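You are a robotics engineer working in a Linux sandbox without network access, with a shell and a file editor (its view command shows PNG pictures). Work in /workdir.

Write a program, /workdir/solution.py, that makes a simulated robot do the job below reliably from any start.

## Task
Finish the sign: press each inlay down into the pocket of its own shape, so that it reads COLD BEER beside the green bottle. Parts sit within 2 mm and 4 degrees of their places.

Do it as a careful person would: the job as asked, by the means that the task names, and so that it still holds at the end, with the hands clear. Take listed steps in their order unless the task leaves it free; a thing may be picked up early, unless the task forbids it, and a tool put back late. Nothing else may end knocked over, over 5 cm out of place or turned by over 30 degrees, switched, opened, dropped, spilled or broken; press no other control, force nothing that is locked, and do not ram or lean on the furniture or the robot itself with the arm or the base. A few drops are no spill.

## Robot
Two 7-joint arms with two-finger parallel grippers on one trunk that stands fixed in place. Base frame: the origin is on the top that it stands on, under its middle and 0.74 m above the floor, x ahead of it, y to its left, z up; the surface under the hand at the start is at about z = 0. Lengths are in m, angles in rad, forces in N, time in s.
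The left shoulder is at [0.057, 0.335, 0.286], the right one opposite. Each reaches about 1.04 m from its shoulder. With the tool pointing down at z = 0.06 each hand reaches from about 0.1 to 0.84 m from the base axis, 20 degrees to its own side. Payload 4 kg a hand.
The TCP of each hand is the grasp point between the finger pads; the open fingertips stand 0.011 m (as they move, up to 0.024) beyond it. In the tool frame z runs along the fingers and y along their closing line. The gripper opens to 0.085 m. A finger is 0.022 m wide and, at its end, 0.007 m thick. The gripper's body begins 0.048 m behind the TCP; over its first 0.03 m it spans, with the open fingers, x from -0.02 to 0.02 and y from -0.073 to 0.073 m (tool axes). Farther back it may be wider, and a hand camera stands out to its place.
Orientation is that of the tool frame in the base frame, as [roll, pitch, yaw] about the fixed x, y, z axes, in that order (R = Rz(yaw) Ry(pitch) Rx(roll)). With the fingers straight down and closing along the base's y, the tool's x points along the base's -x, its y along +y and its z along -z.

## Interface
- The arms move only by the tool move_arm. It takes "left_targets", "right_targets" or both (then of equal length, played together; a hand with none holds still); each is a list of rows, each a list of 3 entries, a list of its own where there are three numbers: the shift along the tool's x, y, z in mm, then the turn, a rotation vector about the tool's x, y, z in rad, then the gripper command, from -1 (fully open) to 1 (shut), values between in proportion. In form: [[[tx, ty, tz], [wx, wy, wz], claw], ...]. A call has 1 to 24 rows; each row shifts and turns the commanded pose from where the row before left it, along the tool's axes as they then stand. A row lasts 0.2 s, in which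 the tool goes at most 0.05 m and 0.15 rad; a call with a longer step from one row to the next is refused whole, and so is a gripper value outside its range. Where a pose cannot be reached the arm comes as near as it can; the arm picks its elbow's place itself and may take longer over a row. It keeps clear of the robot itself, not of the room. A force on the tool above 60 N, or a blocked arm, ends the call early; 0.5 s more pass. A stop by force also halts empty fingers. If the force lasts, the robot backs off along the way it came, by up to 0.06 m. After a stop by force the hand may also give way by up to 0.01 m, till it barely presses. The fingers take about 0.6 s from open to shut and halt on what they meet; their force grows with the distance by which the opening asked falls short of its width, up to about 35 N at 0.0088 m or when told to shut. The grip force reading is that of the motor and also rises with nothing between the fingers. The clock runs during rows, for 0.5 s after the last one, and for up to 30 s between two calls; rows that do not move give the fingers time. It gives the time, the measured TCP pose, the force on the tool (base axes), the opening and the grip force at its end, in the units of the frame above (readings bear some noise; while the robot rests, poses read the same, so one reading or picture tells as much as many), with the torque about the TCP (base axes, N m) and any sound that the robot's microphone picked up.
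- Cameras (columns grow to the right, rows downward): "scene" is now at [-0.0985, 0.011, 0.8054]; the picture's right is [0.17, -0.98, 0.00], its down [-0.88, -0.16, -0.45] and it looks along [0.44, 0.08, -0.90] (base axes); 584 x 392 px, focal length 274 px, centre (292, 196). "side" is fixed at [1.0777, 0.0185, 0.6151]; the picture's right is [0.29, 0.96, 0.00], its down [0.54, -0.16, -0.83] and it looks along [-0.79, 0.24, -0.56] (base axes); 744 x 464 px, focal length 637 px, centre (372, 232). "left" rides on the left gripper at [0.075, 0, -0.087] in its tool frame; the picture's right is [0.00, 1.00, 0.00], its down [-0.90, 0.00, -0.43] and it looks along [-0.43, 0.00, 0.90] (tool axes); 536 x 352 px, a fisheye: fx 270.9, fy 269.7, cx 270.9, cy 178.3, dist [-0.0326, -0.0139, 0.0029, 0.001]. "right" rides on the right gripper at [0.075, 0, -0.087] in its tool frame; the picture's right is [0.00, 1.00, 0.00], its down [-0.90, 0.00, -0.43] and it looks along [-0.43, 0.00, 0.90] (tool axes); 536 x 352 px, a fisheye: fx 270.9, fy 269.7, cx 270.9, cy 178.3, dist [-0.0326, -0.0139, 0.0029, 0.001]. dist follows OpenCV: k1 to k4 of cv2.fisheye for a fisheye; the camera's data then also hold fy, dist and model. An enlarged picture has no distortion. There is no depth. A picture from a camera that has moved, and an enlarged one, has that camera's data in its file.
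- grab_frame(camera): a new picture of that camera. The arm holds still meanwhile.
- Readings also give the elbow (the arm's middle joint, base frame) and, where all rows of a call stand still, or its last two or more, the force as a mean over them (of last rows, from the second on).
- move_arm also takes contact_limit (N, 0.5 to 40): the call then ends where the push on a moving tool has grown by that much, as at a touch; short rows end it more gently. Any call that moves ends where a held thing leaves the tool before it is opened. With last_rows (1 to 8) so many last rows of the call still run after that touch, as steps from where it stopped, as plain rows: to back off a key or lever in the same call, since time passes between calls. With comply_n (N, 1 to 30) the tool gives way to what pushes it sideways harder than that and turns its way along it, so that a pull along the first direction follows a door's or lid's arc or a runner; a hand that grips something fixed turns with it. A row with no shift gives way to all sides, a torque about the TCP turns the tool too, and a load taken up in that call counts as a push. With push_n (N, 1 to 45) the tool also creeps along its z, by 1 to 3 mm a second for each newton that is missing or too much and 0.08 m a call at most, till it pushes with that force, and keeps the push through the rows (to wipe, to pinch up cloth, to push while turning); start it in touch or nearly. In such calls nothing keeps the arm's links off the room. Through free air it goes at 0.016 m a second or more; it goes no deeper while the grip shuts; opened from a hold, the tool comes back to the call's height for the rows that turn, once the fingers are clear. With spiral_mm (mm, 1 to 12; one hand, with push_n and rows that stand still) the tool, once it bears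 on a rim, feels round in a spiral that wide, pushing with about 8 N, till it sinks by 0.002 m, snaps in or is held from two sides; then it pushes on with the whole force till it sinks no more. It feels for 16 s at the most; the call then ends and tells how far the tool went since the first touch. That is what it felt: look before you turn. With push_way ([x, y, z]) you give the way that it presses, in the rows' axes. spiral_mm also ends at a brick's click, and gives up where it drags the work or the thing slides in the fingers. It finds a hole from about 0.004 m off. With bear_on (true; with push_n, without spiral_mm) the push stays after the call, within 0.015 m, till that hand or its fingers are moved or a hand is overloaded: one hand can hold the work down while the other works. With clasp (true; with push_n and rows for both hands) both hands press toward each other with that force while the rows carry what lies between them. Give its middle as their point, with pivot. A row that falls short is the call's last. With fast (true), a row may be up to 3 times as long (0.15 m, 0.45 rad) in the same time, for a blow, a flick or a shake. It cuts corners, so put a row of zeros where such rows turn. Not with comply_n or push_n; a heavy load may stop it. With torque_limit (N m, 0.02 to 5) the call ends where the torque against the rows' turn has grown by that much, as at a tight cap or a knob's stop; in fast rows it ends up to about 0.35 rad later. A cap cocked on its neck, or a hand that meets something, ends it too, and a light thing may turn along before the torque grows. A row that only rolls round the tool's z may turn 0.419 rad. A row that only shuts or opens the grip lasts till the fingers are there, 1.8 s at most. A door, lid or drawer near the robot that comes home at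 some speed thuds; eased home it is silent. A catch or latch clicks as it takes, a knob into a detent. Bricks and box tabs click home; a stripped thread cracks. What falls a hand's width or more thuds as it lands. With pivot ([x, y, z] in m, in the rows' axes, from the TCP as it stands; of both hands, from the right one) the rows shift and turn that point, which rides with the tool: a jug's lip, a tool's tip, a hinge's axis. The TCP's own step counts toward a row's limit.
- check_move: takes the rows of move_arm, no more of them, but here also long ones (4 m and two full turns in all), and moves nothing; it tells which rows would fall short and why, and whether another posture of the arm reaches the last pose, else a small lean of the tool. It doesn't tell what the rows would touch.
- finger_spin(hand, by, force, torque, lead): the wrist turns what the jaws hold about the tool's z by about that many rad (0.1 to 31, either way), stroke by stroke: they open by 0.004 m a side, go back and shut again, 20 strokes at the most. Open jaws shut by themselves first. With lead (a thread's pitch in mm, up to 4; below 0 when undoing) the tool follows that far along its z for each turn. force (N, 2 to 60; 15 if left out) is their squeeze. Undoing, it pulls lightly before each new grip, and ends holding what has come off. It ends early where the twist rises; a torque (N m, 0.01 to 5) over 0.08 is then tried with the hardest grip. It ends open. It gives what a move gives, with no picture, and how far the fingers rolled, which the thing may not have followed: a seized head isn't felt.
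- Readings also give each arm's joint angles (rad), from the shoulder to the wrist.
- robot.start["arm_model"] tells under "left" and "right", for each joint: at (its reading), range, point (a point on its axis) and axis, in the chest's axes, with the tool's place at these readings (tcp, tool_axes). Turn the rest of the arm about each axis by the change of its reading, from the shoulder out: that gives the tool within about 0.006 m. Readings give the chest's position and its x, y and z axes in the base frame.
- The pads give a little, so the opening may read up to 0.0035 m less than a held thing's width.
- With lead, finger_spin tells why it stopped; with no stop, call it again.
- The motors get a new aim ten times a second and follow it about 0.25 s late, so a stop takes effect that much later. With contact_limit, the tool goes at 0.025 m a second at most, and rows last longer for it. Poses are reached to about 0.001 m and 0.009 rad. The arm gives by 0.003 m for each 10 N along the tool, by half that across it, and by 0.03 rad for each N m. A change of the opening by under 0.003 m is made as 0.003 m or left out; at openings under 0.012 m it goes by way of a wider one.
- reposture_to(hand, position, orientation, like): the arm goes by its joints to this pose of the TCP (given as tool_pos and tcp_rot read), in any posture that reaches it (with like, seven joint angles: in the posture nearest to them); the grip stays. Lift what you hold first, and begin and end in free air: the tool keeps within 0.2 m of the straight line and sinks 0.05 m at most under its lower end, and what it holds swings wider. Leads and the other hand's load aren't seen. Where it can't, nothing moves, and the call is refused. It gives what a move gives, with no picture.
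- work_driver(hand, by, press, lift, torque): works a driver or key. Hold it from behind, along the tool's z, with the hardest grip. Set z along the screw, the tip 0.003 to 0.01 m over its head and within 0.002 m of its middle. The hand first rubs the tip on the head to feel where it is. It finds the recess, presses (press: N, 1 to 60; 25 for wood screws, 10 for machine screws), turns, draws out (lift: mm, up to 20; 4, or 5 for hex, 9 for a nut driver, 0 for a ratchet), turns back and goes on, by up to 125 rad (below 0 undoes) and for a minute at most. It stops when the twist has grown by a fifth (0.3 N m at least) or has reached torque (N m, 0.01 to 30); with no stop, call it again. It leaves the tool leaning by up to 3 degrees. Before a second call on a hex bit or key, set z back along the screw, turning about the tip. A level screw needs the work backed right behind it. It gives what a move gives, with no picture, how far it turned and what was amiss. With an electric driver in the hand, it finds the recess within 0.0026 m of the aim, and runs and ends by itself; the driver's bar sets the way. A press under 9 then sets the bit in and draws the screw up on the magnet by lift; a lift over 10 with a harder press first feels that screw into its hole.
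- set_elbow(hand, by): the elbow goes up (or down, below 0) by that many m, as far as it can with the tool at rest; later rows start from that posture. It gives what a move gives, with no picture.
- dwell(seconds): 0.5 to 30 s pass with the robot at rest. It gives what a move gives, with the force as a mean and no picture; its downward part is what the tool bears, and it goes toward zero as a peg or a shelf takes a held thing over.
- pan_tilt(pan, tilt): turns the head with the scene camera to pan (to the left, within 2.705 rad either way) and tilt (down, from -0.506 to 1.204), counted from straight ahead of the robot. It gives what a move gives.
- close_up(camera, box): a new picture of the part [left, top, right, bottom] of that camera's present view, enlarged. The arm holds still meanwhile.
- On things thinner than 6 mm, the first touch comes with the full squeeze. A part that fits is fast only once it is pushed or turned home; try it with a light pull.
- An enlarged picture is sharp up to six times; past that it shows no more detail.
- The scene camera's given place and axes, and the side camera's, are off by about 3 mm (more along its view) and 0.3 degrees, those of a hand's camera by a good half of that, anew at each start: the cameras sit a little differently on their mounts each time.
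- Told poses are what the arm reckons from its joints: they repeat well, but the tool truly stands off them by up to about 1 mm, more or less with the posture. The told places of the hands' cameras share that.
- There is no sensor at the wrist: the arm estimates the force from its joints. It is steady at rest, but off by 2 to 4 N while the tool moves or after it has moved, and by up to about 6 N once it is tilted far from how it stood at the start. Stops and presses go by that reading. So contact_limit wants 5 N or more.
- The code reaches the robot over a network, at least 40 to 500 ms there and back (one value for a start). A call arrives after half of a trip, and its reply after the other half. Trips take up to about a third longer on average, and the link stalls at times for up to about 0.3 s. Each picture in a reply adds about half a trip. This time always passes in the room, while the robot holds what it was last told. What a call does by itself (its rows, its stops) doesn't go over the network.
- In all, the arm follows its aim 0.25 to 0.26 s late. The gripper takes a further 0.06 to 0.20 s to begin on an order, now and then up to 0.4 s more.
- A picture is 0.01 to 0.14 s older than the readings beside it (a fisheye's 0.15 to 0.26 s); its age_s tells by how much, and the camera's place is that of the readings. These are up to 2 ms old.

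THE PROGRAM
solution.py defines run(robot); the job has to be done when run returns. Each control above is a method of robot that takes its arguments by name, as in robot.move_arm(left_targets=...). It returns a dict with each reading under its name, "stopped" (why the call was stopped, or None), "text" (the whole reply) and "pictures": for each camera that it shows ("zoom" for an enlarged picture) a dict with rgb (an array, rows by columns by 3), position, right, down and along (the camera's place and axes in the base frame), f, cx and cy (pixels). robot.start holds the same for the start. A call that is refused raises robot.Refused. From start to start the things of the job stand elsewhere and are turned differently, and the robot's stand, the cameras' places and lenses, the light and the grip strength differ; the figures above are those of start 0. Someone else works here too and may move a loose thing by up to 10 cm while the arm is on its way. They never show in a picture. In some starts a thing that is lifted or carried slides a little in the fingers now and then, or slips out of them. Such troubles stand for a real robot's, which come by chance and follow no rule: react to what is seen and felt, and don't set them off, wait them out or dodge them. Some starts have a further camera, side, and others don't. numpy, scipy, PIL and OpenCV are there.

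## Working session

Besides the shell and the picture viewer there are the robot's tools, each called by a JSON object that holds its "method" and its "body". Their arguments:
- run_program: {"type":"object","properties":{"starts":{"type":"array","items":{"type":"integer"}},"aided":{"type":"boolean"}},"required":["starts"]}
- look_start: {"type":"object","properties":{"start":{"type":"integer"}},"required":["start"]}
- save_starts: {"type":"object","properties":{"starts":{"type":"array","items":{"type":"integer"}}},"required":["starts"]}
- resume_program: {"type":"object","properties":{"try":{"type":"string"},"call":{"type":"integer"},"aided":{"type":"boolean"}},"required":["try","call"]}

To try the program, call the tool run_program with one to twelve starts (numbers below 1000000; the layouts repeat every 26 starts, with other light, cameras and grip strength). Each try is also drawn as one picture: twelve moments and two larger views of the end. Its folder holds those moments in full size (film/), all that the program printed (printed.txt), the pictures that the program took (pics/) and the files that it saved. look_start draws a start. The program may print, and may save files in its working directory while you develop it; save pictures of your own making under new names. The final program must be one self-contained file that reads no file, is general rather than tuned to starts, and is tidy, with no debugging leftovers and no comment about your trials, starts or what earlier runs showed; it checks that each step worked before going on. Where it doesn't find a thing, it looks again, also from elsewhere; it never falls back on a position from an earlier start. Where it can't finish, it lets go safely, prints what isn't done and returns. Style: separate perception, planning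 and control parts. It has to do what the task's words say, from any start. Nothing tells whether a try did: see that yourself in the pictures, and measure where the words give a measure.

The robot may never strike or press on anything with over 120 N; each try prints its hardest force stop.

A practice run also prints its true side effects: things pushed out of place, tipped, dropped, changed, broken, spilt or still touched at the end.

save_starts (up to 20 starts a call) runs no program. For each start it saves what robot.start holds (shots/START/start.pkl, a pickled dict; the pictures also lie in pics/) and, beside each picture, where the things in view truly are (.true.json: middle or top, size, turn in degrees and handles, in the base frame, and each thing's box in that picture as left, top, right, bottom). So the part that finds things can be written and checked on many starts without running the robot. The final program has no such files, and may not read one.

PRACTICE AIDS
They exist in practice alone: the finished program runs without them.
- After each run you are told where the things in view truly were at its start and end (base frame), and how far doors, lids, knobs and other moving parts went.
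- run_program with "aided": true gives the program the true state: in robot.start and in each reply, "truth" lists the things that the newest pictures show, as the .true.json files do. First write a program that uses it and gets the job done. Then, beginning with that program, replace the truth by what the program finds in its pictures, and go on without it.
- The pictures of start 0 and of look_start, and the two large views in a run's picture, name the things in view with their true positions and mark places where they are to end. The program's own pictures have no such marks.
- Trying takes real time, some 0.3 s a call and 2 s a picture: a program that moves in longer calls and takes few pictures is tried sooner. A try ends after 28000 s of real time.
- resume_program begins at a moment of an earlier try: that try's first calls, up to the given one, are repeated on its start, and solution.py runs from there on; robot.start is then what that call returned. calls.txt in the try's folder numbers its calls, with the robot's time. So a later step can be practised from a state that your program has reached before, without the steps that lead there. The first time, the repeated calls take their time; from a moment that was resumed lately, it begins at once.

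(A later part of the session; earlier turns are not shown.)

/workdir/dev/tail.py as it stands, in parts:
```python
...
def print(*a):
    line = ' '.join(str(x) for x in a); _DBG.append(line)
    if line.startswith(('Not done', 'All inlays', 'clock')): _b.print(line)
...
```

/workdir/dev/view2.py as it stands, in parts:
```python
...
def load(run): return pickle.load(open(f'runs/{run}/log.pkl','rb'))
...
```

```bash
cd /workdir && cat dev/main.py | sed -n 420,800p
```

```text
    size = [fft.next_fast_len(length + radius) for length in slopes.shape]
    spectrum = fft.fft2(slopes, size)
    scores, yaws = np.zeros(slopes.shape), np.zeros(slopes.shape)
    for yaw in np.linspace(0, 2 * np.pi, 4 * radius, endpoint=False):
        placing = warp @ flat(yaw=yaw)[:2, :2]
        columns, rows = np.int32(np.round(placing @ points.T))
        outward = normals @ inv(placing) @ [1, 1j]
        stencil = np.zeros(size, np.complex64)
        np.add.at(stencil, (rows, columns), np.complex64(-outward / abs(outward) / len(points)))
        score = fft.ifft2(spectrum * fft.fft2(stencil).conj()).real[:slopes.shape[0], :slopes.shape[1]]
        yaws[score > scores] = yaw
        scores = np.maximum(scores, score)
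    return scores, yaws


def grid(half, cell):
    x, y = np.meshgrid(np.arange(-half, half, cell), np.arange(-half, half, cell))
    return np.dstack([x, y, np.zeros_like(x)])


def board_edges(eye):
    parts = [(pose, *shape.pocket_edges(apply(inv(pose), eye))) for shape, pose in POCKETS]
    return np.vstack([apply(pose, points) for pose, points, _ in parts]), np.vstack([part[2] for part in parts])


def fit_pockets(picture, edges, guess, spread, pitch, blockers=()):
    """The best of the fits from nine starts round the guess; the dark walls offer many wrong edges."""
    starts = [guess @ flat(*offset) for offset in square([0, 0, 0], pitch)]
    fits = [fit_edges(picture, edges, POCKET_TINT, start, spread, pitch, blockers) for start in starts]
    return max(fits, key=lambda fit: fit.support)


def find_board(picture, centre, half, spread):
    """The dark board with its light pockets within half of the centre, or None."""
    cell = 3 * MM
    places = grid(half, cell) + centre
    points = np.vstack([BOARD.points] + [shape.rim_points + pose[:2, 3] for shape, pose in POCKETS])
    normals = np.vstack([-BOARD.normals] + [shape.rim_normals for shape, _ in POCKETS])
    slopes = picture.slopes(POCKET_TINT, places - [0, 0, POCKET_FLOOR / 2])
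    scores, yaws = match_outline(slopes, points, normals, np.eye(2) / cell)
    peak = np.unravel_index(scores.argmax(), scores.shape)
    fits = [fit_pockets(picture, board_edges, flat(*places[peak], yaws[peak] + flip), spread, 4 * MM)
            for flip in (0, np.pi)]
    best = max(fits, key=lambda fit: fit.support)
    return best.pose if best.support > 0.6 else None


def solve_mount(sightings):
    """The board's pose and the error of a hand camera's mount, from (picture, board pose) pairs."""
    corners = BOARD.box()[:9]

    def unpack(x):
        return flat(x[0], x[1], THICKNESS, x[2]), frame(x[3:6], x[6:])

    def misses(x):
        board, mount = unpack(x)
        seen = [apply(picture.told @ mount @ inv(picture.pose) @ pose, corners) for picture, pose in sightings]
        return np.r_[np.ravel(seen - apply(board, corners)) / MM, x[3:6] / (3 * MM), x[6:] / 0.004]

    first = sightings[0][1]
    return unpack(least_squares(misses, np.r_[first[:2, 3], yaw_of(first), np.zeros(6)], x_scale=MM).x)


def likeness(picture, shape, fit):
    """How much of the picture a fit explains by its edges and its even face; 0 for a wrong colour."""
    face = picture.colours(apply(fit.pose, shape.face))
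    around = picture.colours(apply(fit.pose, with_z(shape.rim_points + shape.rim_normals * 6 * MM, 0)))
    colour = red, green, blue = np.median(face, axis=0)
    paler = blue / red > 1.22 * np.percentile(around[:, 2] / around[:, 0], 25)
    if not (green > 1.25 * red and green > 1.15 * blue if shape.green else paler and green < 1.1 * red):
        return 0.0
    even = np.mean(norm(face - colour, axis=1) < 0.18 * norm(colour))
    return len(shape.points) * (5 * fit.support - 3) + len(shape.face) * (3 * even - 1.5)


def c_or_o(picture, pose):
    """The C differs from the O only by its opening, which is darker than the face on both sides of it."""
    across = np.array([(13.5, y, 0) for y in range(-10, 11)]) * MM

    def dip(trial):
        brightness = picture.colours(apply(trial, across)) @ SHAPES["C"].tint
        return 1 - brightness[5:-5].min() / min(brightness[0], brightness[-1])

    opened = max((pose, pose @ flat(yaw=np.pi)), key=dip)
    return Part(SHAPES["C"], opened) if dip(opened) > 0.2 else Part(SHAPES["O"], pose)


def find_inlays(picture, centre, half, attitudes, spread=LOOSE_SPREAD, least_likeness=400):
    """The inlays whose top is within half of the centre, about at its height, and leans about like an attitude.

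    The first attitude is the likeliest one.
    """
    cell = 2 * MM
    places, ray = grid(half, cell) + centre, picture.eye - centre
    matches = []
    for shape in SHAPES.values():
        slopes = picture.slopes(shape.tint, places)
        for attitude in attitudes:
            warp = (attitude[:2, :2] - np.outer(ray[:2] / ray[2], attitude[2, :2])) / cell
            scores, yaws = match_outline(slopes, shape.points, shape.normals, warp)
            trust = 1.0 if attitude is attitudes[0] else 0.93
            matches.append((scores * trust, yaws, shape, attitude, trust))
    promise = np.max([(scores - 0.72) * len(shape.points) for scores, _, shape, *_ in matches], axis=0)
    found = []
    while promise.max() > 0:
        spot = norm(places - places[np.unravel_index(promise.argmax(), promise.shape)], axis=-1) < 5 * MM
        promise[spot] = 0
        ranked = sorted(matches, key=lambda match: -match[0][spot].max())[:10]
        readings = []
        for (scores, yaws, shape, attitude, trust), flip in product(ranked, (0, np.pi)):
            best = scores[spot].argmax()
            if scores[spot][best] > ranked[0][0][spot].max() - 0.12:
                guess = flat(*places[spot][best]) @ attitude @ flat(yaw=yaws[spot][best] + flip)
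                fit = fit_edges(picture, shape.edges, shape.tint, guess, spread, 3 * MM)
                readings.append((trust * likeness(picture, shape, fit), Part(shape, fit.pose)))
        merit, inlay = max(readings, key=lambda reading: reading[0])
        if merit > least_likeness:
            found.append(c_or_o(picture, inlay.pose) if inlay.shape.name in ("C", "O") else inlay)
            local = apply(inv(picture.at_height(inlay.pose, centre[2])), places)
            promise[inlay.shape.distance(local) < 14 * MM] = 0
    return found


def fit_inlay(picture, edges, tint, guesses, least_support):
    """The pose that the picture bears out best, or None; guesses are (pose, spread), the likeliest first."""
    best = Fit(None, least_support - 0.05)
    for guess, spread in guesses:
        if best.support < 0.85:
            fit = fit_edges(picture, edges, tint, guess, spread, 3 * MM)
            best = fit if fit.support > best.support + 0.05 else best
    return best.pose


def measure_loose(picture, inlay):
    """The full pose of an inlay that may lie on something or lean against it, or None."""
    guesses = [(picture.at_height(inlay.pose, inlay.pose[2, 3] + dz) @ lean, LOOSE_SPREAD)
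               for lean, dz in product(leans(0.25), (0, 9 * MM, -9 * MM))]
    pose = fit_inlay(picture, inlay.shape.edges, inlay.shape.tint, guesses, 0.7)
    return level(pose) if pose is not None and tilt_of(pose) < 0.05 else pose


def measure_held(picture, shape, expected):
    """The pose of the inlay in the tool frame; between the pads it can only slide and swing."""
    closing = abs(expected[1, :3])
    snug = np.r_[1.5 * MM - 0.8 * MM * closing, 0.004 + 0.02 * closing]
    slid = np.r_[4 * MM - 3 * MM * closing, 0.01 + 0.1 * closing]
    guesses = [(picture.tool @ expected, snug)]
    guesses += [(picture.tool @ frame((x * MM, 0, z * MM), (0, swing, 0)) @ expected, slid)
                for swing, x, z in product((0, -0.2, 0.2), (0, -5, 5), (0, 5))]
    pose = fit_inlay(picture, shape.edges_and_foot, shape.tint, guesses, 0.5)
    return None if pose is None else inv(picture.tool) @ pose


def measure_pocket(picture, shape, guess, blockers):
    spread = [3 * MM, 3 * MM, MM, 0.003, 0.003, 0.005]
    fit = fit_pockets(picture, shape.pocket_edges, guess, spread, 2.25 * MM, blockers)
    return fit.pose if fit.support > 0.6 else None


def nearest_twin(shape, pose, like):
    """The O looks the same after half a turn."""
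    turned = shape.name == "O" and pose[:3, 0] @ like[:3, 0] < 0
    return pose @ flat(yaw=np.pi) if turned else pose


# ======================================== Planning ========================================

GRIP_DEPTH = 9.5 * MM
LOOK_HEIGHT = 55 * MM
CARRY_TOP = 62 * MM

Grasp = namedtuple("Grasp", "tool width cost key")
Plan = namedtuple("Plan", "hand inlay pocket grasp")


class Reach:
    """An arm's workspace, in polar coordinates of its wrist about its shoulder.

    The winding is the hand's yaw counted from the arm's azimuth. The last joint lets it run
    from -2 pi to 0, so a route that keeps within that never has to unwind.
    """
    NEAREST, FARTHEST = 0.247, 0.730

    def __init__(self, shoulder):
        self.shoulder = np.asarray(shoulder)

    def polar(self, tool):
        x, y, _ = (tool @ WRIST)[:3, 3] - self.shoulder
        azimuth, yaw = np.arctan2(y, x), yaw_of(tool @ FINGERS_DOWN)
        lean = twist(flat(yaw=-yaw) @ tool @ FINGERS_DOWN)[3:5]
        return np.r_[np.hypot(x, y), azimuth, tool[2, 3], (yaw - azimuth) % (2 * np.pi) - 2 * np.pi, lean]

    def tool(self, radius, azimuth, z, winding, lean_x=0.0, lean_y=0.0):
        wrist = flat(*self.shoulder, azimuth) @ flat(radius, yaw=winding) @ frame(turn=(lean_x, lean_y, 0))
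        tool = wrist @ FINGERS_DOWN @ inv(WRIST)
        return raised(tool, z - tool[2, 3])

    def above(self, place, z, winding):
        """The upright tool pose at that height that comes nearest to being over the place."""
        x, y = place[:2] - self.shoulder[:2]
        return self.tool(np.clip(np.hypot(x, y), 0.28, 0.64), np.arctan2(y, x), z, winding)

    def route(self, start, goal, count):
        return [self.tool(*point) for point in np.linspace(self.polar(start), self.polar(goal), count + 1)[1:]]

    def strain(self, tool):
        """0 well within the workspace, 1 at its limits and infinite beyond them."""
        wrist = (tool @ WRIST)[:3, 3] - self.shoulder
        winding = (yaw_of(tool @ FINGERS_DOWN) - np.arctan2(wrist[1], wrist[0])) % (2 * np.pi)
        margin = min((norm(wrist) - self.NEAREST) / 0.04, (self.FARTHEST - norm(wrist)) / 0.04,
                     (np.pi - abs(winding - np.pi) - 0.2) / 0.4)
        return max(0.0, 1 - margin) if margin > 0 else np.inf


def grasps(shape):
    """Tool poses in the inlay's frame; the hand may lean in the plane of its pads."""
    for rank, (x, y, axis, width) in enumerate(HOLDS[shape.name]):
        for flip, lean in product((0, np.pi), (0, -0.15, 0.15, -0.3, 0.3, -0.45, 0.45)):
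            depth = GRIP_DEPTH - PAD_HALF_WIDTH * abs(np.sin(lean))
            tips = flat(*(np.array([x, y]) * MM - shape.half), -depth, flip + (np.pi / 2 if axis == "x" else 0))
            tool = tips @ FINGERS_DOWN @ frame(turn=(0, lean, 0)) @ flat(z=-fingertip(width * MM))
            yield Grasp(tool, width * MM, 1.5 * rank + 8 * abs(lean), (shape.name, rank, flip))


GRASPS = {shape: list(grasps(shape)) for shape in SHAPES.values()}


def look_pose(inlay_pose, grasp):
    return inlay_pose @ raised(grasp.tool, LOOK_HEIGHT)


def finger_room(inlay, grasp, world):
    """How far each finger may stand off the inlay's side without meeting anything else."""
    tool = inlay.pose @ grasp.tool
    others = [part for part in world.loose if norm(part.pose[:3, 3] - inlay.pose[:3, 3]) > 20 * MM] + world.fixed()
    outward = np.arange(0, 20) * MM
    x, y, side = np.meshgrid(np.linspace(-1, 1, 5) * (PAD_HALF_WIDTH + MM), outward + grasp.width / 2, (-1, 1))
    tips = apply(tool, np.stack([x, y * side, np.full(x.shape, fingertip(grasp.width))], axis=-1))
    blocked = tips[..., 2] < MM
    for shape, pose in others:
        if norm(pose[:2, 3] - tool[:2, 3]) < norm(shape.half) + 60 * MM:
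            local = apply(inv(pose), tips)
            blocked |= (shape.distance(local) < 0) & (local[..., 2] < 1.5 * MM)
    return min(outward[blocked.any(axis=(1, 2))], default=outward[-1]) - FINGER_THICKNESS


def opening(inlay, grasp, world):
    return grasp.width + 2 * np.clip(finger_room(inlay, grasp, world) / 2, 1.5 * MM, 7 * MM)


def stations(plan, world):
    """The tool poses that a plan passes: over the inlay, at it, over the pocket and in it."""
    inlay, seat, tool = plan.inlay.pose, world.seat(plan.pocket), plan.grasp.tool
    return [look_pose(inlay, plan.grasp), inlay @ tool, look_pose(seat, plan.grasp), seat @ tool]


def discouragement(plan, failed):
    """The cost of being like plans that have failed: the same grasp, or the same place."""
    return sum(4 * (other.hand == plan.hand and other.grasp.key == plan.grasp.key)
               + 10 * (norm(other.inlay.pose[:2, 3] - plan.inlay.pose[:2, 3]) < 10 * MM) for other in failed)


def rank_plans(world, reaches, active, failed):
    """All ways to bring a loose inlay to its pocket, the easiest first; what lies on top goes first."""
    ranked = []
    for inlay, pocket in product(world.loose, world.open_pockets()):
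        if POCKETS[pocket].shape is not inlay.shape:
            continue
        urgency = max(0.0, (inlay.pose[2, 3] - THICKNESS) / MM - 5)
        for grasp in GRASPS[inlay.shape]:
            room = finger_room(inlay, grasp, world)
            if room < MM:
                continue
            base = grasp.cost + max(0.0, 9 - room / MM) ** 2 / 8 - urgency
            for hand, reach in reaches.items():
                plan = Plan(hand, inlay, pocket, grasp)
                strain = max(reach.strain(tool) for tool in stations(plan, world))
                if strain <= 1:
                    ranked.append((base + 2 * strain + (hand != active) + discouragement(plan, failed), plan))
    return [plan for _, plan in sorted(ranked, key=lambda entry: entry[0])]


def viewing_pose(view_from, reach, held, pocket, blockers):
    """A tool pose beside the pocket from which the camera sees the most of it past the held inlay."""
    over = raised(pocket, CARRY_TOP - THICKNESS) @ inv(held.pose)
    rim = apply(pocket, with_z(held.shape.rim_points[::3], -POCKET_FLOOR / 2))

    def merit(tool):
        seen = view_from(tool).sees(rim, blockers + [Part(held.shape, tool @ held.pose)], 2 * MM)
        return seen.mean() - 5 * norm(tool[:2, 3] - over[:2, 3]) - 0.1 * reach.strain(tool)

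    shifts = product((35 * MM, 42 * MM, 50 * MM, 60 * MM), np.arange(12) * np.pi / 6 + yaw_of(pocket))
    return max((flat(size * np.cos(way), size * np.sin(way)) @ over for size, way in shifts), key=merit)


# ======================================== Control ========================================

PARK_AZIMUTH = {"left": 1.3, "right": -0.15}


class Head:
    """The scene camera on its pan and tilt joints."""

    def __init__(self, robot):
        self.robot = robot
        self.correction = np.eye(4)
        self.frame = None

    def turn(self, pan, tilt):
        self.robot.pan_tilt(pan=pan, tilt=tilt)
        self.frame = self.robot.grab_frame(camera="scene")["pictures"]["scene"]
        return Picture(self.frame, self.correction)

    def look(self, points):
        box = View(self.frame, camera_pose(self.frame) @ self.correction).box_round(points)
        return Picture(self.robot.close_up(camera="scene", box=box)["pictures"]["zoom"], self.correction)


class Arm:
    """One arm with its gripper and camera. Each move starts from the measured pose, so errors don't add up."""
    ROW_SHIFT, ROW_TURN, MOST_ROWS = 40 * MM, 0.14, 24

    def __init__(self, robot, hand):
        self.robot, self.hand = robot, hand
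        self.lens = robot.start["pictures"][hand]
        first, second = robot.start["arm_model"][hand]["point"][:2]
        self.reach = Reach(np.add(robot.start["chest position"], [*first[:2], second[2]]))
        self.correction = np.eye(4)
        self.claw = -1.0
        self.parked = False
        self.read(robot.start)

    def read(self, reply):
        self.pose = frame(reply[self.hand + "_tool_pos"])
        self.pose[:3, :3] = Rotation.from_euler("xyz", reply[self.hand + "_tcp_rot"]).as_matrix()
        self.gap = reply[self.hand + "_finger_gap"]
        self.stopped = reply["stopped"]

    def row(self, start, end):
        step = twist(inv(start) @ end)
        return [(step[:3] / MM).tolist(), step[3:].tolist(), self.claw]

    def rows(self, poses, stride):
        rows = []
        for start, end in zip([self.pose] + poses, poses):
            shift, turn = end[:3, 3] - start[:3, 3], twist(inv(start) @ end)[3:]
            count = int(np.ceil(max(norm(shift) / stride, norm(turn) / self.ROW_TURN, 1)))
            shares = np.linspace(0, 1, count + 1)
            between = [flat(*shift * share) @ start @ frame(turn=turn * share) for share in shares]
            rows += [self.row(a, b) for a, b in zip(between, between[1:])]
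        return rows

    def play(self, rows, rest=0, **options):
        rows = rows + [[[0, 0, 0], [0, 0, 0], self.claw]] * rest
        self.parked = False
        for first in range(0, len(rows), self.MOST_ROWS):
            targets = {self.hand + "_targets": rows[first:first + self.MOST_ROWS]}
            self.read(self.robot.move_arm(**targets, **options))
            if self.stopped:
                break

    def move(self, *poses, rest=0, stride=ROW_SHIFT, **options):
        """Moves through free air along straight lines."""
        self.play(self.rows(list(poses), stride), rest, **options)
        if self.stopped or not near(self.pose, poses[-1], 8 * MM, 0.06):
            raise Setback(f"the {self.hand} arm did not arrive ({self.stopped or 'it fell short'})")

    def travel(self, goal, rest=0):
        """Swings round the shoulder to the goal."""
        fine = [self.pose] + self.reach.route(self.pose, goal, 8)
        steps = np.array([twist(inv(a) @ b) for a, b in zip(fine, fine[1:])])
        size = max(norm(steps[:, :3], axis=1).max() / self.ROW_SHIFT, norm(steps[:, 3:], axis=1).max() / self.ROW_TURN)
        self.move(*self.reach.route(self.pose, goal, int(8.2 * size) + 1), rest=rest)

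    def lift(self, height):
        self.play(self.rows([raised(self.pose, max(0.0, height))], 15 * MM))

    def press(self, force):
        """Goes down till it pushes with that force."""
        self.play(self.rows([raised(self.pose, -40 * MM)], 2 * MM), contact_limit=force)
```

```bash
cd /workdir && cat dev/main.py | sed -n 800,1160p
```

```text
    def can_follow(self, poses):
        rows = [self.row(start, end) for start, end in zip([self.pose] + poses, poses)]
        return "short" not in self.robot.check_move(**{self.hand + "_targets": rows})["text"]

    def set_gap(self, gap):
        """Takes effect with the next rows."""
        self.claw = float(np.clip(1 - 2 * gap / FULL_GAP, -1, 1))

    def grip(self, gap):
        self.set_gap(gap)
        self.play([], rest=2)

    def park(self):
        if not self.parked:
            winding = np.clip(self.reach.polar(self.pose)[3], -5.5, -0.8)
            self.travel(self.reach.tool(0.38, PARK_AZIMUTH[self.hand], 0.25, winding), rest=2)
            self.parked = True

    def view_from(self, tool):
        return View(self.lens, tool @ CAMERA_MOUNT @ self.correction, tool, self.gap)

    def look(self, points):
        reply = self.robot.close_up(camera=self.hand, box=self.view_from(self.pose).box_round(points))
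        return Picture(reply["pictures"]["zoom"], self.correction, self.pose, self.gap)


class Transfer:
    """Takes one inlay from where it lies into its pocket."""
    HOVER = 2 * MM
    TOUCH, PRESS = 10, 20

    def __init__(self, arm, plan, world):
        self.arm, self.world = arm, world
        self.inlay, self.index, self.grasp = plan.inlay, plan.pocket, plan.grasp
        self.shape = plan.inlay.shape
        self.pocket = world.pocket(plan.pocket)
        self.held = None

    def approach(self):
        """Looks at the inlay from close by; False if it lies so differently that it needs a new plan."""
        expected = self.inlay.pose
        self.arm.set_gap(opening(self.inlay, self.grasp, self.world))
        self.arm.travel(look_pose(expected, self.grasp), rest=3)
        picture = self.arm.look(apply(expected, self.shape.box(15 * MM)))
        self.world.forget(expected)
        centre, attitude = expected[:3, 3], flat(*-expected[:3, 3]) @ expected
        for inlay in find_inlays(picture, centre, norm(self.shape.half) + 20 * MM, [attitude], least_likeness=0):
            pose = measure_loose(picture, inlay)
            if pose is not None and norm(pose[:2, 3] - centre[:2]) < 20 * MM:
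                self.inlay = Part(inlay.shape, nearest_twin(inlay.shape, pose, expected))
                self.world.note(self.inlay)
                return inlay.shape is self.shape and near(self.inlay.pose, expected, 10 * MM, 0.1)
        raise Setback(f"the {self.shape.name} is not where it was seen")

    def pick(self):
        arm, grip = self.arm, self.inlay.pose @ self.grasp.tool
        arm.set_gap(opening(self.inlay, self.grasp, self.world))
        arm.move(self.inlay.pose @ raised(self.grasp.tool, 16 * MM), rest=1)
        arm.move(grip, contact_limit=10)
        if not near(arm.pose, grip, 2.5 * MM, 0.03):
            raise Setback(f"the fingers did not get down beside the {self.shape.name}")
        arm.grip(0)
        self.world.forget(self.inlay.pose)
        kept = twist(inv(arm.pose) @ grip) * [1, 0, 1, 0, 1, 0]
        self.held = frame(kept[:3], kept[3:]) @ inv(self.grasp.tool)
        self.check_grip()
        lowest = apply(self.inlay.pose, self.shape.box())[:, 2].min()
        arm.move(raised(arm.pose, max(CARRY_TOP - THICKNESS - lowest, 20 * MM)), stride=15 * MM)

    def holding(self):
        return self.held is not None and abs(self.arm.gap - self.grasp.width) < 4 * MM

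    def check_grip(self):
        if not self.holding():
            raise Setback(f"the {self.shape.name} is not in the fingers")

    def look_at_held(self, also=np.empty((0, 3))):
        self.check_grip()
        picture = self.arm.look(np.vstack([apply(self.arm.pose @ self.held, self.shape.box(6 * MM)), also]))
        held = measure_held(picture, self.shape, self.held)
        if held is None:
            raise Setback(f"the {self.shape.name} can't be made out in the fingers")
        self.held = held
        return picture

    def tool_for(self, top):
        """The tool pose that puts the inlay square to the pocket, its top that far above the board."""
        return raised(self.pocket, top) @ inv(self.held)

    def top(self):
        return (inv(self.pocket) @ self.arm.pose @ self.held)[2, 3]

    def sight_pocket(self):
        """Measures the pocket and the held inlay in one picture."""
        arm, seated = self.arm, self.world.seated()
        arm.travel(viewing_pose(arm.view_from, arm.reach, Part(self.shape, self.held), self.pocket, seated), rest=3)
        picture = self.look_at_held(also=apply(self.pocket, self.shape.box(5 * MM)[:9]))
        pocket = measure_pocket(picture, self.shape, self.pocket, seated + [Part(self.shape, arm.pose @ self.held)])
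        if pocket is None:
            raise Setback(f"the pocket for the {self.shape.name} can't be made out")
        self.pocket = pocket

    def line_up(self):
        """Brings the inlay just over its pocket, after another look at how it sits in the fingers."""
        hover = THICKNESS + self.HOVER
        self.arm.move(self.tool_for(CARRY_TOP - THICKNESS), self.tool_for(hover + 4 * MM), stride=15 * MM, rest=3)
        self.look_at_held()
        for _ in range(5):
            self.arm.move(self.tool_for(hover), rest=2)
            error = twist(inv(self.pocket) @ self.arm.pose @ self.held)
            if norm(error[:2]) + abs(error[5]) * norm(self.shape.half) < 0.3 * MM:
                break

    def grip_depth(self):
        """How far the fingertips reach down the inlay's sides."""
        tips = [[x, 0, fingertip(self.grasp.width)] for x in (-PAD_HALF_WIDTH, PAD_HALF_WIDTH)]
        return -apply(inv(self.held), tips)[:, 2].min()

    def regrip(self):
        """Lets the inlay settle in its pocket and takes it anew, with the fingertips clear of the board."""
        self.arm.grip(self.grasp.width + 6 * MM)
        self.held = inv(self.grasp.tool)
        self.arm.move(self.tool_for(SEATED_TOP), rest=1)
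        self.arm.grip(0)

    def push_in(self):
        """Lowers the inlay, feels for the pocket if it bears on the rim, and presses it home."""
        arm, lowest = self.arm, max(SEATED_TOP, self.grip_depth())
        arm.press(self.TOUCH)
        self.check_grip()
        if self.top() > lowest + 2 * MM:
            down = arm.pose[:3, :3].T @ [0, 0, -1]
            arm.play([], rest=4, push_n=self.TOUCH, spiral_mm=2.5, push_way=down.tolist())
        if self.top() > lowest + 3 * MM:
            return False
        if lowest > SEATED_TOP:
            self.regrip()
        self.check_grip()
        arm.press(self.PRESS)
        return self.top() < SEATED_TOP + 1.5 * MM

    def insert(self):
        for _ in range(3):
            self.sight_pocket()
            self.line_up()
            if self.push_in():
                return
            self.arm.lift(CARRY_TOP - THICKNESS - self.top())
        raise Setback(f"the {self.shape.name} does not go into its pocket")

    def let_go(self):
        self.arm.grip(self.grasp.width + 6 * MM)
        self.held = None
        self.arm.move(raised(self.arm.pose, LOOK_HEIGHT), stride=20 * MM, rest=3)

    def check_seat(self):
        seat = raised(self.pocket, SEATED_TOP)
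        picture = self.arm.look(apply(seat, self.shape.box(8 * MM)))
        pose = measure_loose(picture, Part(self.shape, seat))
        if pose is None or not near(pose, seat, 4 * MM, 0.05) or pose[2, 3] > seat[2, 3] + 2.5 * MM:
            raise Setback(f"the {self.shape.name} does not sit in its pocket")
        self.world.pressed.add(self.index)
        self.world.filled.add(self.index)

    def run(self):
        if self.approach():
            self.pick()
            self.insert()
            self.let_go()
            self.check_seat()

    def withdraw(self):
        """After a setback: puts a held inlay back where it came from and lifts the open hand clear."""
        arm = self.arm
        try:
            if self.holding():
                back = self.inlay.pose @ inv(self.held)
                over = raised(back, CARRY_TOP - THICKNESS)
                arm.lift(over[2, 3] - arm.pose[2, 3])
                arm.travel(over)
                arm.play(arm.rows([back], 10 * MM), contact_limit=7)
        except Setback as setback:
            print(setback)
        if arm.claw == 1:
            arm.grip(arm.gap + 6 * MM)
        arm.lift(0.1 - arm.pose[2, 3])


# ======================================== The job ========================================

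HEAD_POSES = [(0.15, 1.15), (-0.5, 1.05), (0.7, 1.05)]
MOST_ROUNDS = 25

# The hands search the table in square tiles, counted from the board outward.
TILE_HALF = 0.085
TILE_OFFSETS = sorted(product((-0.22, -0.075, 0.075, 0.22), np.arange(-0.45, 0.31, 0.15)), key=norm)
BOARD_TILE_OFFSETS = TILE_OFFSETS[:6]


class Job:
    """Works in rounds: looks over the table, places what it found, and looks again after any setback."""

    def __init__(self, robot):
        self.head = Head(robot)
        self.arms = {hand: Arm(robot, hand) for hand in ("left", "right")}
        self.active = None
        self.world = World()
        self.failed = []
        self.troubles = (Setback, robot.Refused)

    def use(self, hand):
        """Parks every other arm."""
        for name, arm in self.arms.items():
            if name != hand:
                arm.park()
        self.active = hand
        return self.arms.get(hand)

    def locate_board(self):
        """Finds the board with the head, and calibrates all three cameras on it."""
        self.use(None)
        for pan, tilt in HEAD_POSES:
            overview = self.head.turn(pan, tilt)
            rough = find_board(overview, (0.35, 0, THICKNESS), 0.6, [0.01, 0.01, 1e-4, 1e-4, 1e-4, 0.05])
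            if rough is not None:
                break
        else:
            raise Setback("the board is not in sight")
        for hand in self.arms:
            self.world.board = self.calibrate(self.use(hand), rough)
        self.head.correction = inv(overview.told) @ self.world.board @ inv(rough) @ overview.pose

    def calibrate(self, arm, board):
        """Looks at the board from two sides to correct the hand's camera; returns the board's pose."""
        sightings = []
        for winding in (-1.6, -4.7, -3.1, -0.8):
            arm.travel(arm.reach.above(board[:3, 3], 0.11, winding), rest=3)
            picture = arm.look(apply(board, BOARD.box(-10 * MM)))
            pose = find_board(picture, board[:3, 3], 0.17, [0.01, 0.01, 0.005, 0.01, 0.01, 0.05])
            if pose is not None:
                sightings.append((picture, pose))
            if len(sightings) == 2:
                board, arm.correction = solve_mount(sightings)
                return board
        raise Setback(f"the {arm.hand} camera does not find the board")

    def take_note(self, picture, inlays):
        """Sorts the inlays that a picture shows into seated and loose ones."""
        world = self.world
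        for shape, pose in inlays:
            sunk = picture.at_height(pose, THICKNESS + SEATED_TOP)
            seats = {index for index in world.pressed if POCKETS[index].shape is shape
                     and near(nearest_twin(shape, sunk, world.seat(index)), world.seat(index), 4 * MM, 0.1)}
            world.filled |= seats
            if not seats:
                world.note(Part(shape, pose))
        world.filled |= {index for index in world.pressed
                         if world.buried(index) and world.lack(POCKETS[index].shape) > 0}

    def inspect(self, spot):
        """Looks at a spot with the camera of the nearer hand, for inlays that need not lie flat."""
        centre = np.r_[spot[:2], THICKNESS + SEATED_TOP]
        for hand in sorted(self.arms, key=lambda name: norm(self.arms[name].reach.shoulder - centre)):
            arm = self.use(hand)
            vantage = arm.reach.above(centre, 0.2, -np.pi)
            if arm.can_follow(arm.reach.route(arm.pose, vantage, 16)):
                arm.set_gap(FULL_GAP)
                arm.travel(vantage, rest=3)
                picture = arm.look(square(centre, TILE_HALF + 30 * MM))
                inlays = find_inlays(picture, centre, TILE_HALF + 30 * MM, leans(0.3, 0.6))
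                self.take_note(picture, [inlay for inlay in inlays
                                         if abs(inlay.pose[:2, 3] - centre[:2]).max() < TILE_HALF])
                return

    def inspect_anew(self, inlays):
        for inlay in inlays:
            if any(inlay is known for known in self.world.loose):
                self.world.forget(inlay.pose)
                self.inspect(inlay.pose[:3, 3])

    def survey(self):
        """Looks over the table with the head, and with a hand where an inlay may lie on something."""
        self.use(None)
        world, centre = self.world, self.world.board[:3, 3]
        world.loose, world.filled = [], set()
        picture = self.head.look(square(centre, (0.3, 0.42)))
        self.take_note(picture, find_inlays(picture, centre, 0.42, leans(), FLAT_SPREAD, least_likeness=0))
        self.inspect_anew([inlay for inlay in world.loose if world.crowded(inlay)])
        for offset in BOARD_TILE_OFFSETS:
            if len(world.loose) < len(world.open_pockets()):
                self.inspect(centre[:2] + offset)

    def search(self):
        """Looks with the hands at the inlays that are left over, and all over the table for missing ones."""
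        self.inspect_anew(self.world.loose[:])
        for offset in TILE_OFFSETS:
            if self.world.missing():
                self.inspect(self.world.board[:2, 3] + offset)

    def choose(self):
        """The easiest plan that its arm can follow, or None."""
        reaches = {hand: arm.reach for hand, arm in self.arms.items()}
        for plan in rank_plans(self.world, reaches, self.active, self.failed):
            arm = self.use(plan.hand)
            look, grip, over, seat = stations(plan, self.world)
            there, back = arm.reach.route(arm.pose, look, 7), arm.reach.route(look, over, 7)
            if arm.can_follow(there + [grip, look] + back + [seat]):
                return plan
        return None

    def place(self, plan):
        transfer = Transfer(self.arms[plan.hand], plan, self.world)
        try:
            transfer.run()
        except self.troubles:
            self.failed.append(plan)
            transfer.withdraw()
            raise

    def work_round(self):
        """Places all inlays that can be found; False if there was none to place."""
        if self.world.board is None:
            self.locate_board()
        self.survey()
        plan = self.choose()
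        if plan is None and self.world.open_pockets():
            self.search()
            plan = self.choose()
        if plan is None:
            return False
        while plan is not None:
            self.place(plan)
            plan = self.choose()
        return True

    def run(self):
        for _ in range(MOST_ROUNDS):
            try:
                if not self.work_round():
                    break
            except self.troubles as trouble:
                print(trouble)
        for arm in self.arms.values():
            try:
                arm.park()
            except self.troubles as trouble:
                print(trouble)


def run(robot):
    job = Job(robot)
    job.run()
    left = [POCKETS[index].shape.name for index in job.world.open_pockets()]
    print("Not done: " + ", ".join(left) if left else "All inlays are in their pockets.")
```

```bash
cd /workdir && ls runs/025_start40 runs/025_start46 && ls runs/025_start40/pics | wc -l && cat runs/025_start40/printed.txt | head -20 && echo ---- && cat runs/025_start46/printed.txt && echo && sed -n 1,400p runs/025_start46/calls.txt | cut -c1-200 | head -150
```

```text
runs/025_start40:
calls.txt
film
film.png
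pics
printed.txt
solution.py

runs/025_start46:
calls.txt
film
film.png
pics
printed.txt
solution.py
324
the left arm did not arrive (stopped in row 3 (left hand): the held thing left the tool; the commanded pose is now the measured one)
the right arm did not arrive (stopped in row 10 (right hand): the held thing left the tool; the commanded pose is now the measured one)
the bottle is not where it was seen
the bottle is not where it was seen
the bottle is not where it was seen
the bottle is not where it was seen
the bottle is not where it was seen
the bottle is not where it was seen
the bottle is not where it was seen
the bottle is not where it was seen
the bottle is not where it was seen
the bottle is not where it was seen
the bottle is not where it was seen
the bottle is not where it was seen
the bottle is not where it was seen
the bottle is not where it was seen
the bottle is not where it was seen
the bottle is not where it was seen
the bottle is not where it was seen
the bottle is not where it was seen
----
the right arm did not arrive (stopped in row 3 (right hand): the held thing left the tool; the commanded pose is now the measured one)
Not done: bottle

1 2.9 s move_arm
2 6.3 s move_arm
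3 7.5 s pan_tilt
4 7.7 s grab_frame
5 19.6 s move_arm
6 19.7 s close_up
7 28.7 s move_arm
8 29.8 s move_arm
9 29.9 s close_up
10 38.4 s move_arm
11 43.3 s move_arm
12 43.4 s close_up
13 51.7 s move_arm
14 52.8 s move_arm
15 53.0 s close_up
16 61.8 s move_arm
17 62.0 s close_up
18 74.6 s check_move
19 79.9 s move_arm
20 80.1 s close_up
21 81.8 s move_arm
22 83.2 s move_arm
23 85.1 s move_arm
24 86.3 s move_arm
25 89.1 s move_arm
26 89.2 s close_up
27 92.2 s move_arm
28 92.5 s close_up
29 94.0 s move_arm
30 95.2 s move_arm
31 96.4 s move_arm
32 97.7 s move_arm
33 99.0 s move_arm
34 101.2 s move_arm
35 103.2 s move_arm
36 104.4 s move_arm
37 106.3 s move_arm
38 106.4 s close_up
39 106.9 s check_move
40 109.4 s move_arm
41 109.5 s close_up
42 111.1 s move_arm
43 112.3 s move_arm
44 114.3 s move_arm
45 115.5 s move_arm
46 118.0 s move_arm
47 118.2 s close_up
48 121.2 s move_arm
49 121.3 s close_up
50 122.7 s move_arm
51 124.0 s move_arm
52 126.1 s move_arm
53 127.8 s move_arm
54 129.1 s move_arm
55 130.9 s move_arm
56 131.0 s close_up
57 131.5 s check_move
58 133.9 s move_arm
59 134.1 s close_up
60 135.7 s move_arm
61 137.0 s move_arm
62 138.9 s move_arm
63 140.2 s move_arm
64 143.3 s move_arm
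65 143.5 s close_up
66 146.5 s move_arm
67 146.6 s close_up
68 148.0 s move_arm
69 149.2 s move_arm
70 150.5 s move_arm
71 151.7 s move_arm
72 153.0 s move_arm
73 155.0 s move_arm
74 157.0 s move_arm
75 158.2 s move_arm
76 160.1 s move_arm
77 160.2 s close_up
78 160.6 s check_move
79 162.7 s move_arm
80 162.8 s close_up
81 164.5 s move_arm
82 165.8 s move_arm
83 167.6 s move_arm
84 168.8 s move_arm
85 171.9 s move_arm
86 172.1 s close_up
87 175.1 s move_arm
88 175.2 s close_up
89 176.6 s move_arm
90 177.8 s move_arm
91 179.1 s move_arm
92 180.4 s move_arm
93 181.6 s move_arm
94 183.8 s move_arm
95 185.6 s move_arm
96 186.9 s move_arm
97 188.8 s move_arm
98 188.9 s close_up
99 189.3 s check_move
100 192.3 s move_arm
101 192.5 s close_up
102 194.4 s move_arm
103 195.7 s move_arm
104 196.9 s move_arm
105 198.2 s move_arm
106 201.3 s move_arm
107 201.4 s close_up
108 205.5 s move_arm
109 205.7 s close_up
110 207.1 s move_arm
111 208.3 s move_arm
112 209.6 s move_arm
113 210.8 s move_arm
114 212.1 s move_arm
115 214.2 s move_arm
116 216.0 s move_arm
117 217.2 s move_arm
118 219.1 s move_arm
119 219.2 s close_up
120 219.7 s check_move
121 225.1 s move_arm
122 227.0 s move_arm
123 227.1 s close_up
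124 228.9 s move_arm
125 230.2 s move_arm
126 231.7 s move_arm
127 233.1 s move_arm
128 238.7 s move_arm
129 240.5 s move_arm
130 240.6 s close_up
131 243.7 s move_arm
132 243.8 s close_up
133 245.2 s move_arm
134 246.5 s move_arm
135 248.6 s move_arm
136 250.5 s move_arm
137 252.1 s move_arm
138 254.0 s move_arm
139 254.1 s close_up
140 254.6 s check_move
141 258.6 s move_arm
142 258.8 s close_up
143 260.5 s move_arm
144 261.8 s move_arm
145 263.7 s move_arm
146 265.0 s move_arm
147 268.3 s move_arm
148 268.5 s close_up
149 272.8 s move_arm
150 272.9 s close_up
```

```bash
cd /workdir && sed -n 150,260p runs/025_start46/calls.txt | cut -c1-200 | tr '\n' ';' ; ls runs/025_start46/film runs/025_start46/pics | tr '\n' ' '
```

```text
150 272.9 s close_up;151 275.8 s move_arm;152 277.9 s move_arm;153 279.8 s move_arm;154 281.0 s move_arm;155 282.9 s move_arm;156 283.0 s close_up;157 288.8 s move_arm;158 289.7 s move_arm;159 289.8 s check_move;160 295.3 s move_arm;161 297.1 s move_arm;162 297.3 s close_up;163 299.0 s move_arm;164 300.3 s move_arm;165 302.2 s move_arm;166 303.8 s move_arm;167 305.0 s move_arm;168 306.1 s move_arm;169 311.5 s move_arm;170 313.2 s move_arm;171 313.3 s close_up;172 322.4 s check_move;173 327.9 s move_arm;174 331.1 s move_arm;175 331.3 s close_up;176 341.5 s check_move;177 343.5 s move_arm;178 343.7 s close_up;179 355.9 s check_move;180 358.0 s move_arm;181 358.1 s close_up;182 365.9 s check_move;183 367.6 s move_arm;184 367.7 s close_up;185 379.2 s move_arm;186 379.3 s check_move;187 384.4 s move_arm;188 384.5 s close_up;189 394.0 s check_move;190 396.3 s move_arm;191 396.4 s close_up;192 406.1 s check_move;193 408.1 s move_arm;194 408.2 s close_up;195 409.9 s move_arm;196 411.2 s move_arm;197 413.0 s move_arm;198 414.2 s move_arm;199 418.8 s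 move_arm;200 418.9 s close_up;201 421.7 s move_arm;202 421.8 s close_up;203 423.2 s move_arm;204 424.5 s move_arm;205 425.9 s move_arm;206 427.2 s move_arm;207 428.4 s move_arm;208 430.7 s move_arm;209 432.7 s move_arm;210 434.0 s move_arm;211 435.8 s move_arm;212 436.0 s close_up;213 441.2 s move_arm;214 441.3 s close_up;215 452.4 s check_move;216 457.9 s move_arm;217 458.7 s move_arm;218 458.8 s close_up;219 468.1 s check_move;220 470.2 s move_arm;221 470.3 s close_up;222 479.4 s check_move;223 481.5 s move_arm;224 481.6 s close_up;225 489.8 s check_move;226 491.5 s move_arm;227 491.6 s close_up;228 503.4 s move_arm;229 503.5 s check_move;230 509.0 s move_arm;231 510.9 s move_arm;232 511.0 s close_up;233 519.0 s check_move;234 521.3 s move_arm;235 521.5 s close_up;236 532.7 s move_arm;237 532.8 s check_move;238 538.3 s move_arm;239 539.1 s move_arm;240 539.3 s close_up;241 549.8 s check_move;242 551.9 s move_arm;243 552.0 s close_up;244 563.0 s check_move;245 565.0 s move_arm;246 565.1 s close_up;247 573.2 s check_move;248 574.8 s move_arm;249 575.0 s close_up;250 586.2 s move_arm;251 586.3 s check_move;252 590.2 s move_arm;253 590.3 s close_up;254 598.0 s check_move;255 600.3 s move_arm;256 600.4 s close_up;257 612.0 s move_arm;258 612.1 s check_move;259 617.8 s move_arm;260 619.9 s move_arm;runs/025_start46/film: 00_0s.png 01_29s.png 02_80s.png 03_103s.png 04_131s.png 05_186s.png 06_232s.png 07_322s.png 08_419s.png 09_533s.png 10_755s.png 11_817s.png  runs/025_start46/pics: 000_left.json 000_left.png 000_right.json 000_right.png 000_scene.json 000_scene.png 000_side.json 000_side.png 005_scene.json 005_scene.png 008_zoom.json 008_zoom.png 012_zoom.json 012_zoom.png 016_zoom.json 016_zoom.png 021_zoom.json 021_zoom.png 024_zoom.json 024_zoom.png 029_zoom.json 029_zoom.png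 036_zoom.json 036_zoom.png 039_zoom.json 039_zoom.png 051_zoom.json 051_zoom.png 055_zoom.json 055_zoom.png 062_zoom.json 062_zoom.png 064_zoom.json 064_zoom.png 073_zoom.json 073_zoom.png 076_zoom.json 076_zoom.png 083_zoom.json 083_zoom.png 086_zoom.json 086_zoom.png 097_zoom.json 097_zoom.png 100_zoom.json 100_zoom.png 107_zoom.json 107_zoom.png 110_zoom.json 110_zoom.png 121_zoom.json 121_zoom.png 124_zoom.json 124_zoom.png 131_zoom.json 131_zoom.png 133_zoom.json 133_zoom.png 145_zoom.json 145_zoom.png 149_zoom.json 149_zoom.png 157_zoom.json 157_zoom.png 159_zoom.json 159_zoom.png 167_zoom.json 167_zoom.png 171_zoom.json 171_zoom.png 177_zoom.json 177_zoom.png 180_zoom.json 180_zoom.png 186_zoom.json 186_zoom.png 193_zoom.json 193_zoom.png 203_zoom.json 203_zoom.png 208_zoom.json 208_zoom.png 212_zoom.json 212_zoom.png 215_zoom.json 215_zoom.png 219_zoom.json 219_zoom.png 223_zoom.json 223_zoom.png 227_zoom.json 227_zoom.png 230_zoom.json 230_zoom.png 237_zoom.json 237_zoom.png 239_zoom.json 239_zoom.png 249_zoom.json 249_zoom.png 252_zoom.json 252_zoom.png 256_zoom.json 256_zoom.png 260_zoom.json 260_zoom.png 263_zoom.json 263_zoom.png 266_zoom.json 266_zoom.png 272_zoom.json 272_zoom.png 275_zoom.json 275_zoom.png 281_zoom.json 281_zoom.png 284_zoom.json 284_zoom.png 288_zoom.json 288_zoom.png 291_zoom.json 291_zoom.png 295_zoom.json 295_zoom.png 299_zoom.json 299_zoom.png 304_zoom.json 304_zoom.png 308_zoom.json 308_zoom.png 311_zoom.json 311_zoom.png 314_zoom.json 314_zoom.png 319_zoom.json 319_zoom.png 322_zoom.json 322_zoom.png 326_zoom.json 326_zoom.png 329_zoom.json 329_zoom.png 334_zoom.json 334_zoom.png 337_zoom.json 337_zoom.png 341_zoom.json 341_zoom.png 344_zoom.json 344_zoom.png 349_zoom.json 349_zoom.png 352_zoom.json 352_zoom.png 355_zoom.json 355_zoom.png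 358_zoom.json 358_zoom.png 362_zoom.json 362_zoom.png 365_zoom.json 365_zoom.png 
```

View /workdir/runs/025_start46/film.png

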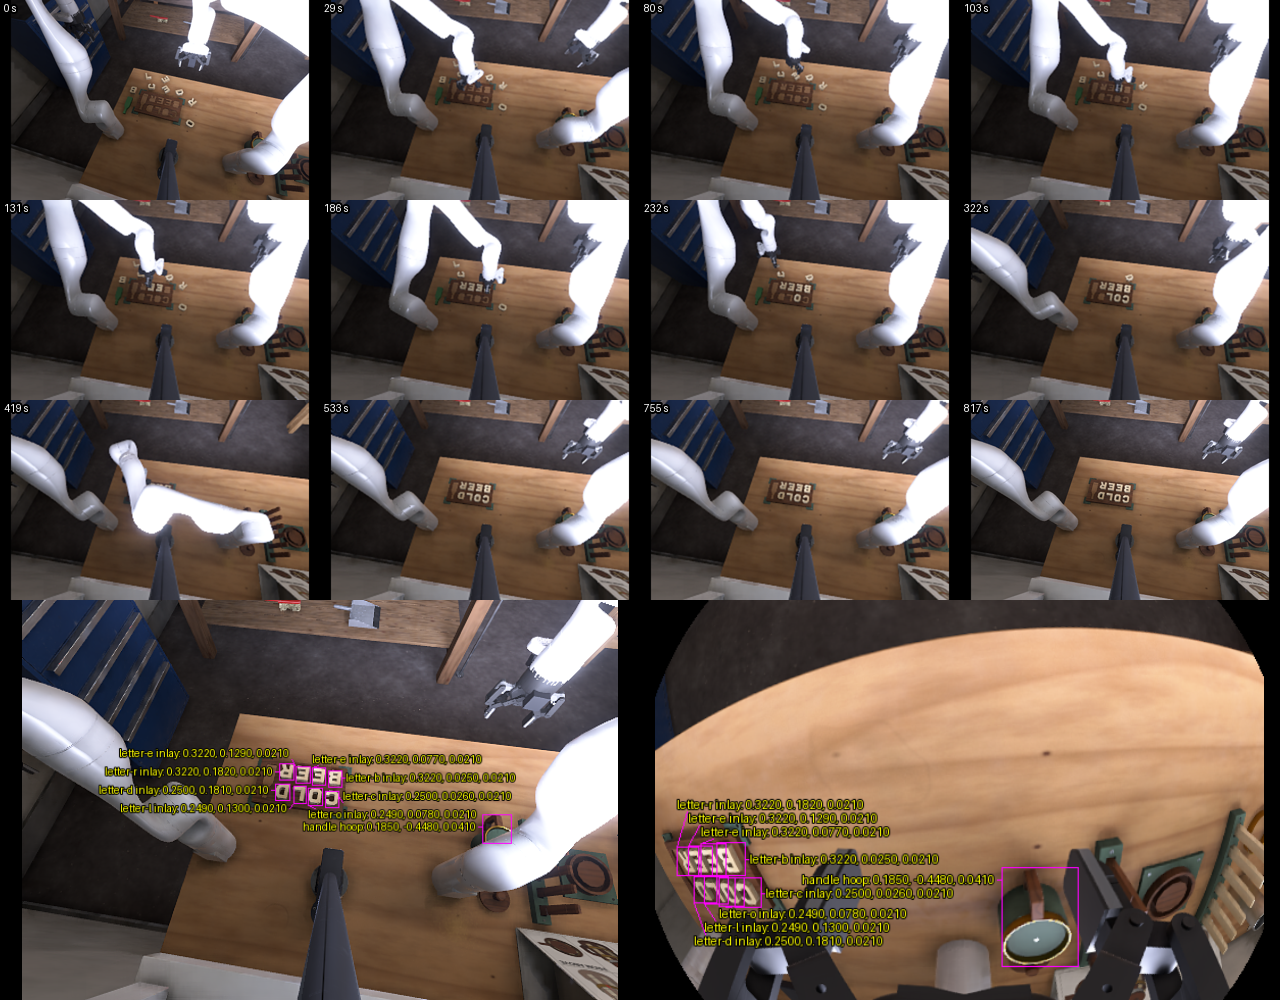

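```bash
cd /workdir && python3 - <<'E'
import glob, cv2, numpy as np, json
z=sorted(glob.glob('runs/025_start46/pics/*_zoom.png'))
print(z[32:37])
ims=[]
for f in z[33:36]:
    im=cv2.imread(f); h=480; ims.append(cv2.resize(im,(int(im.shape[1]*h/im.shape[0]),h)))
    d=json.load(open(f[:-4]+'.json')); print({k:d[k] for k in d if k in('position','along','age_s')})
cv2.imwrite('m1.png',np.hstack(ims))
E
```

```text
['runs/025_start46/pics/186_zoom.png', 'runs/025_start46/pics/193_zoom.png', 'runs/025_start46/pics/203_zoom.png', 'runs/025_start46/pics/208_zoom.png', 'runs/025_start46/pics/212_zoom.png']
{'position': [0.3163, 0.3283, 0.1735], 'along': [-0.4267, -0.0083, -0.9044], 'age_s': 0.238}
{'position': [-0.1011, 0.009, 0.8029], 'along': [0.4038, 0.0615, -0.9128], 'age_s': 0.075}
{'position': [0.2732, 0.0473, 0.2866], 'along': [-0.2586, 0.3413, -0.9037], 'age_s': 0.213}
```

View /workdir/m1.png

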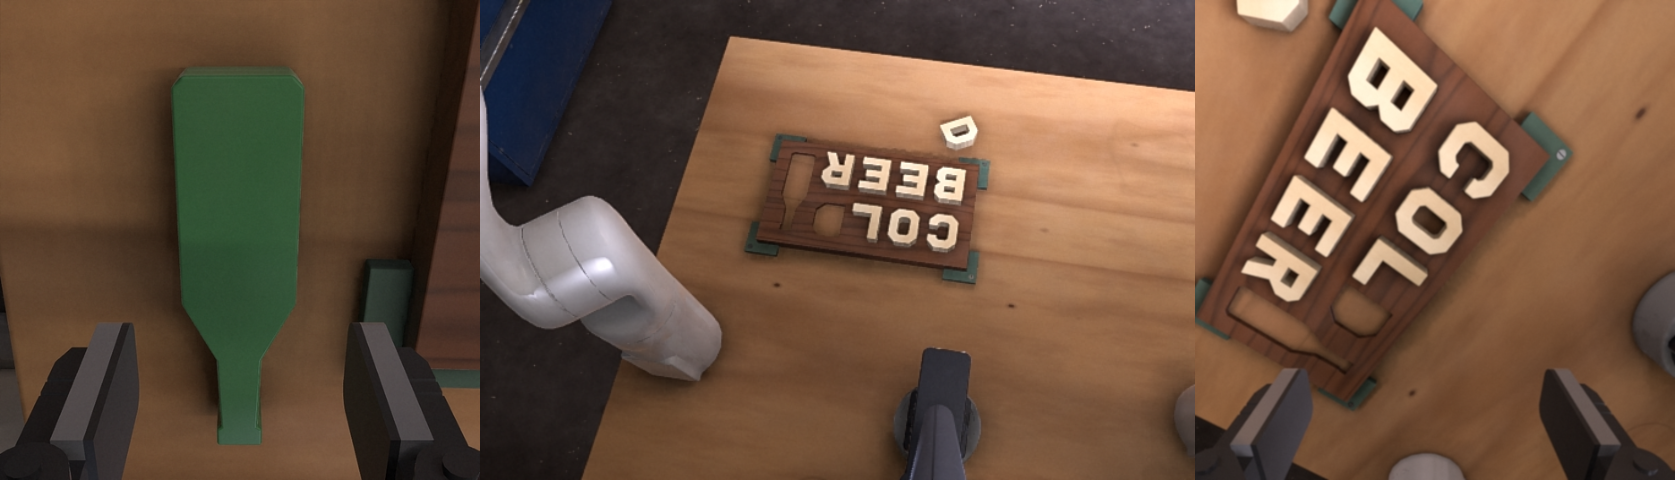

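```bash
cd /workdir && cat > solution.py <<'E'
def run(robot):
    s = robot.start
    print(s["text"][:1500])
    for cam in ("right", "scene", "side"):
        try:
            r = robot.grab_frame(camera=cam)
            for t in r.get("truth", []):
                if "bottle" in str(t.get("name", t)): print(cam, t)
        except robot.Refused as e:
            print(cam, e)
E
```

```text
(no output)
```

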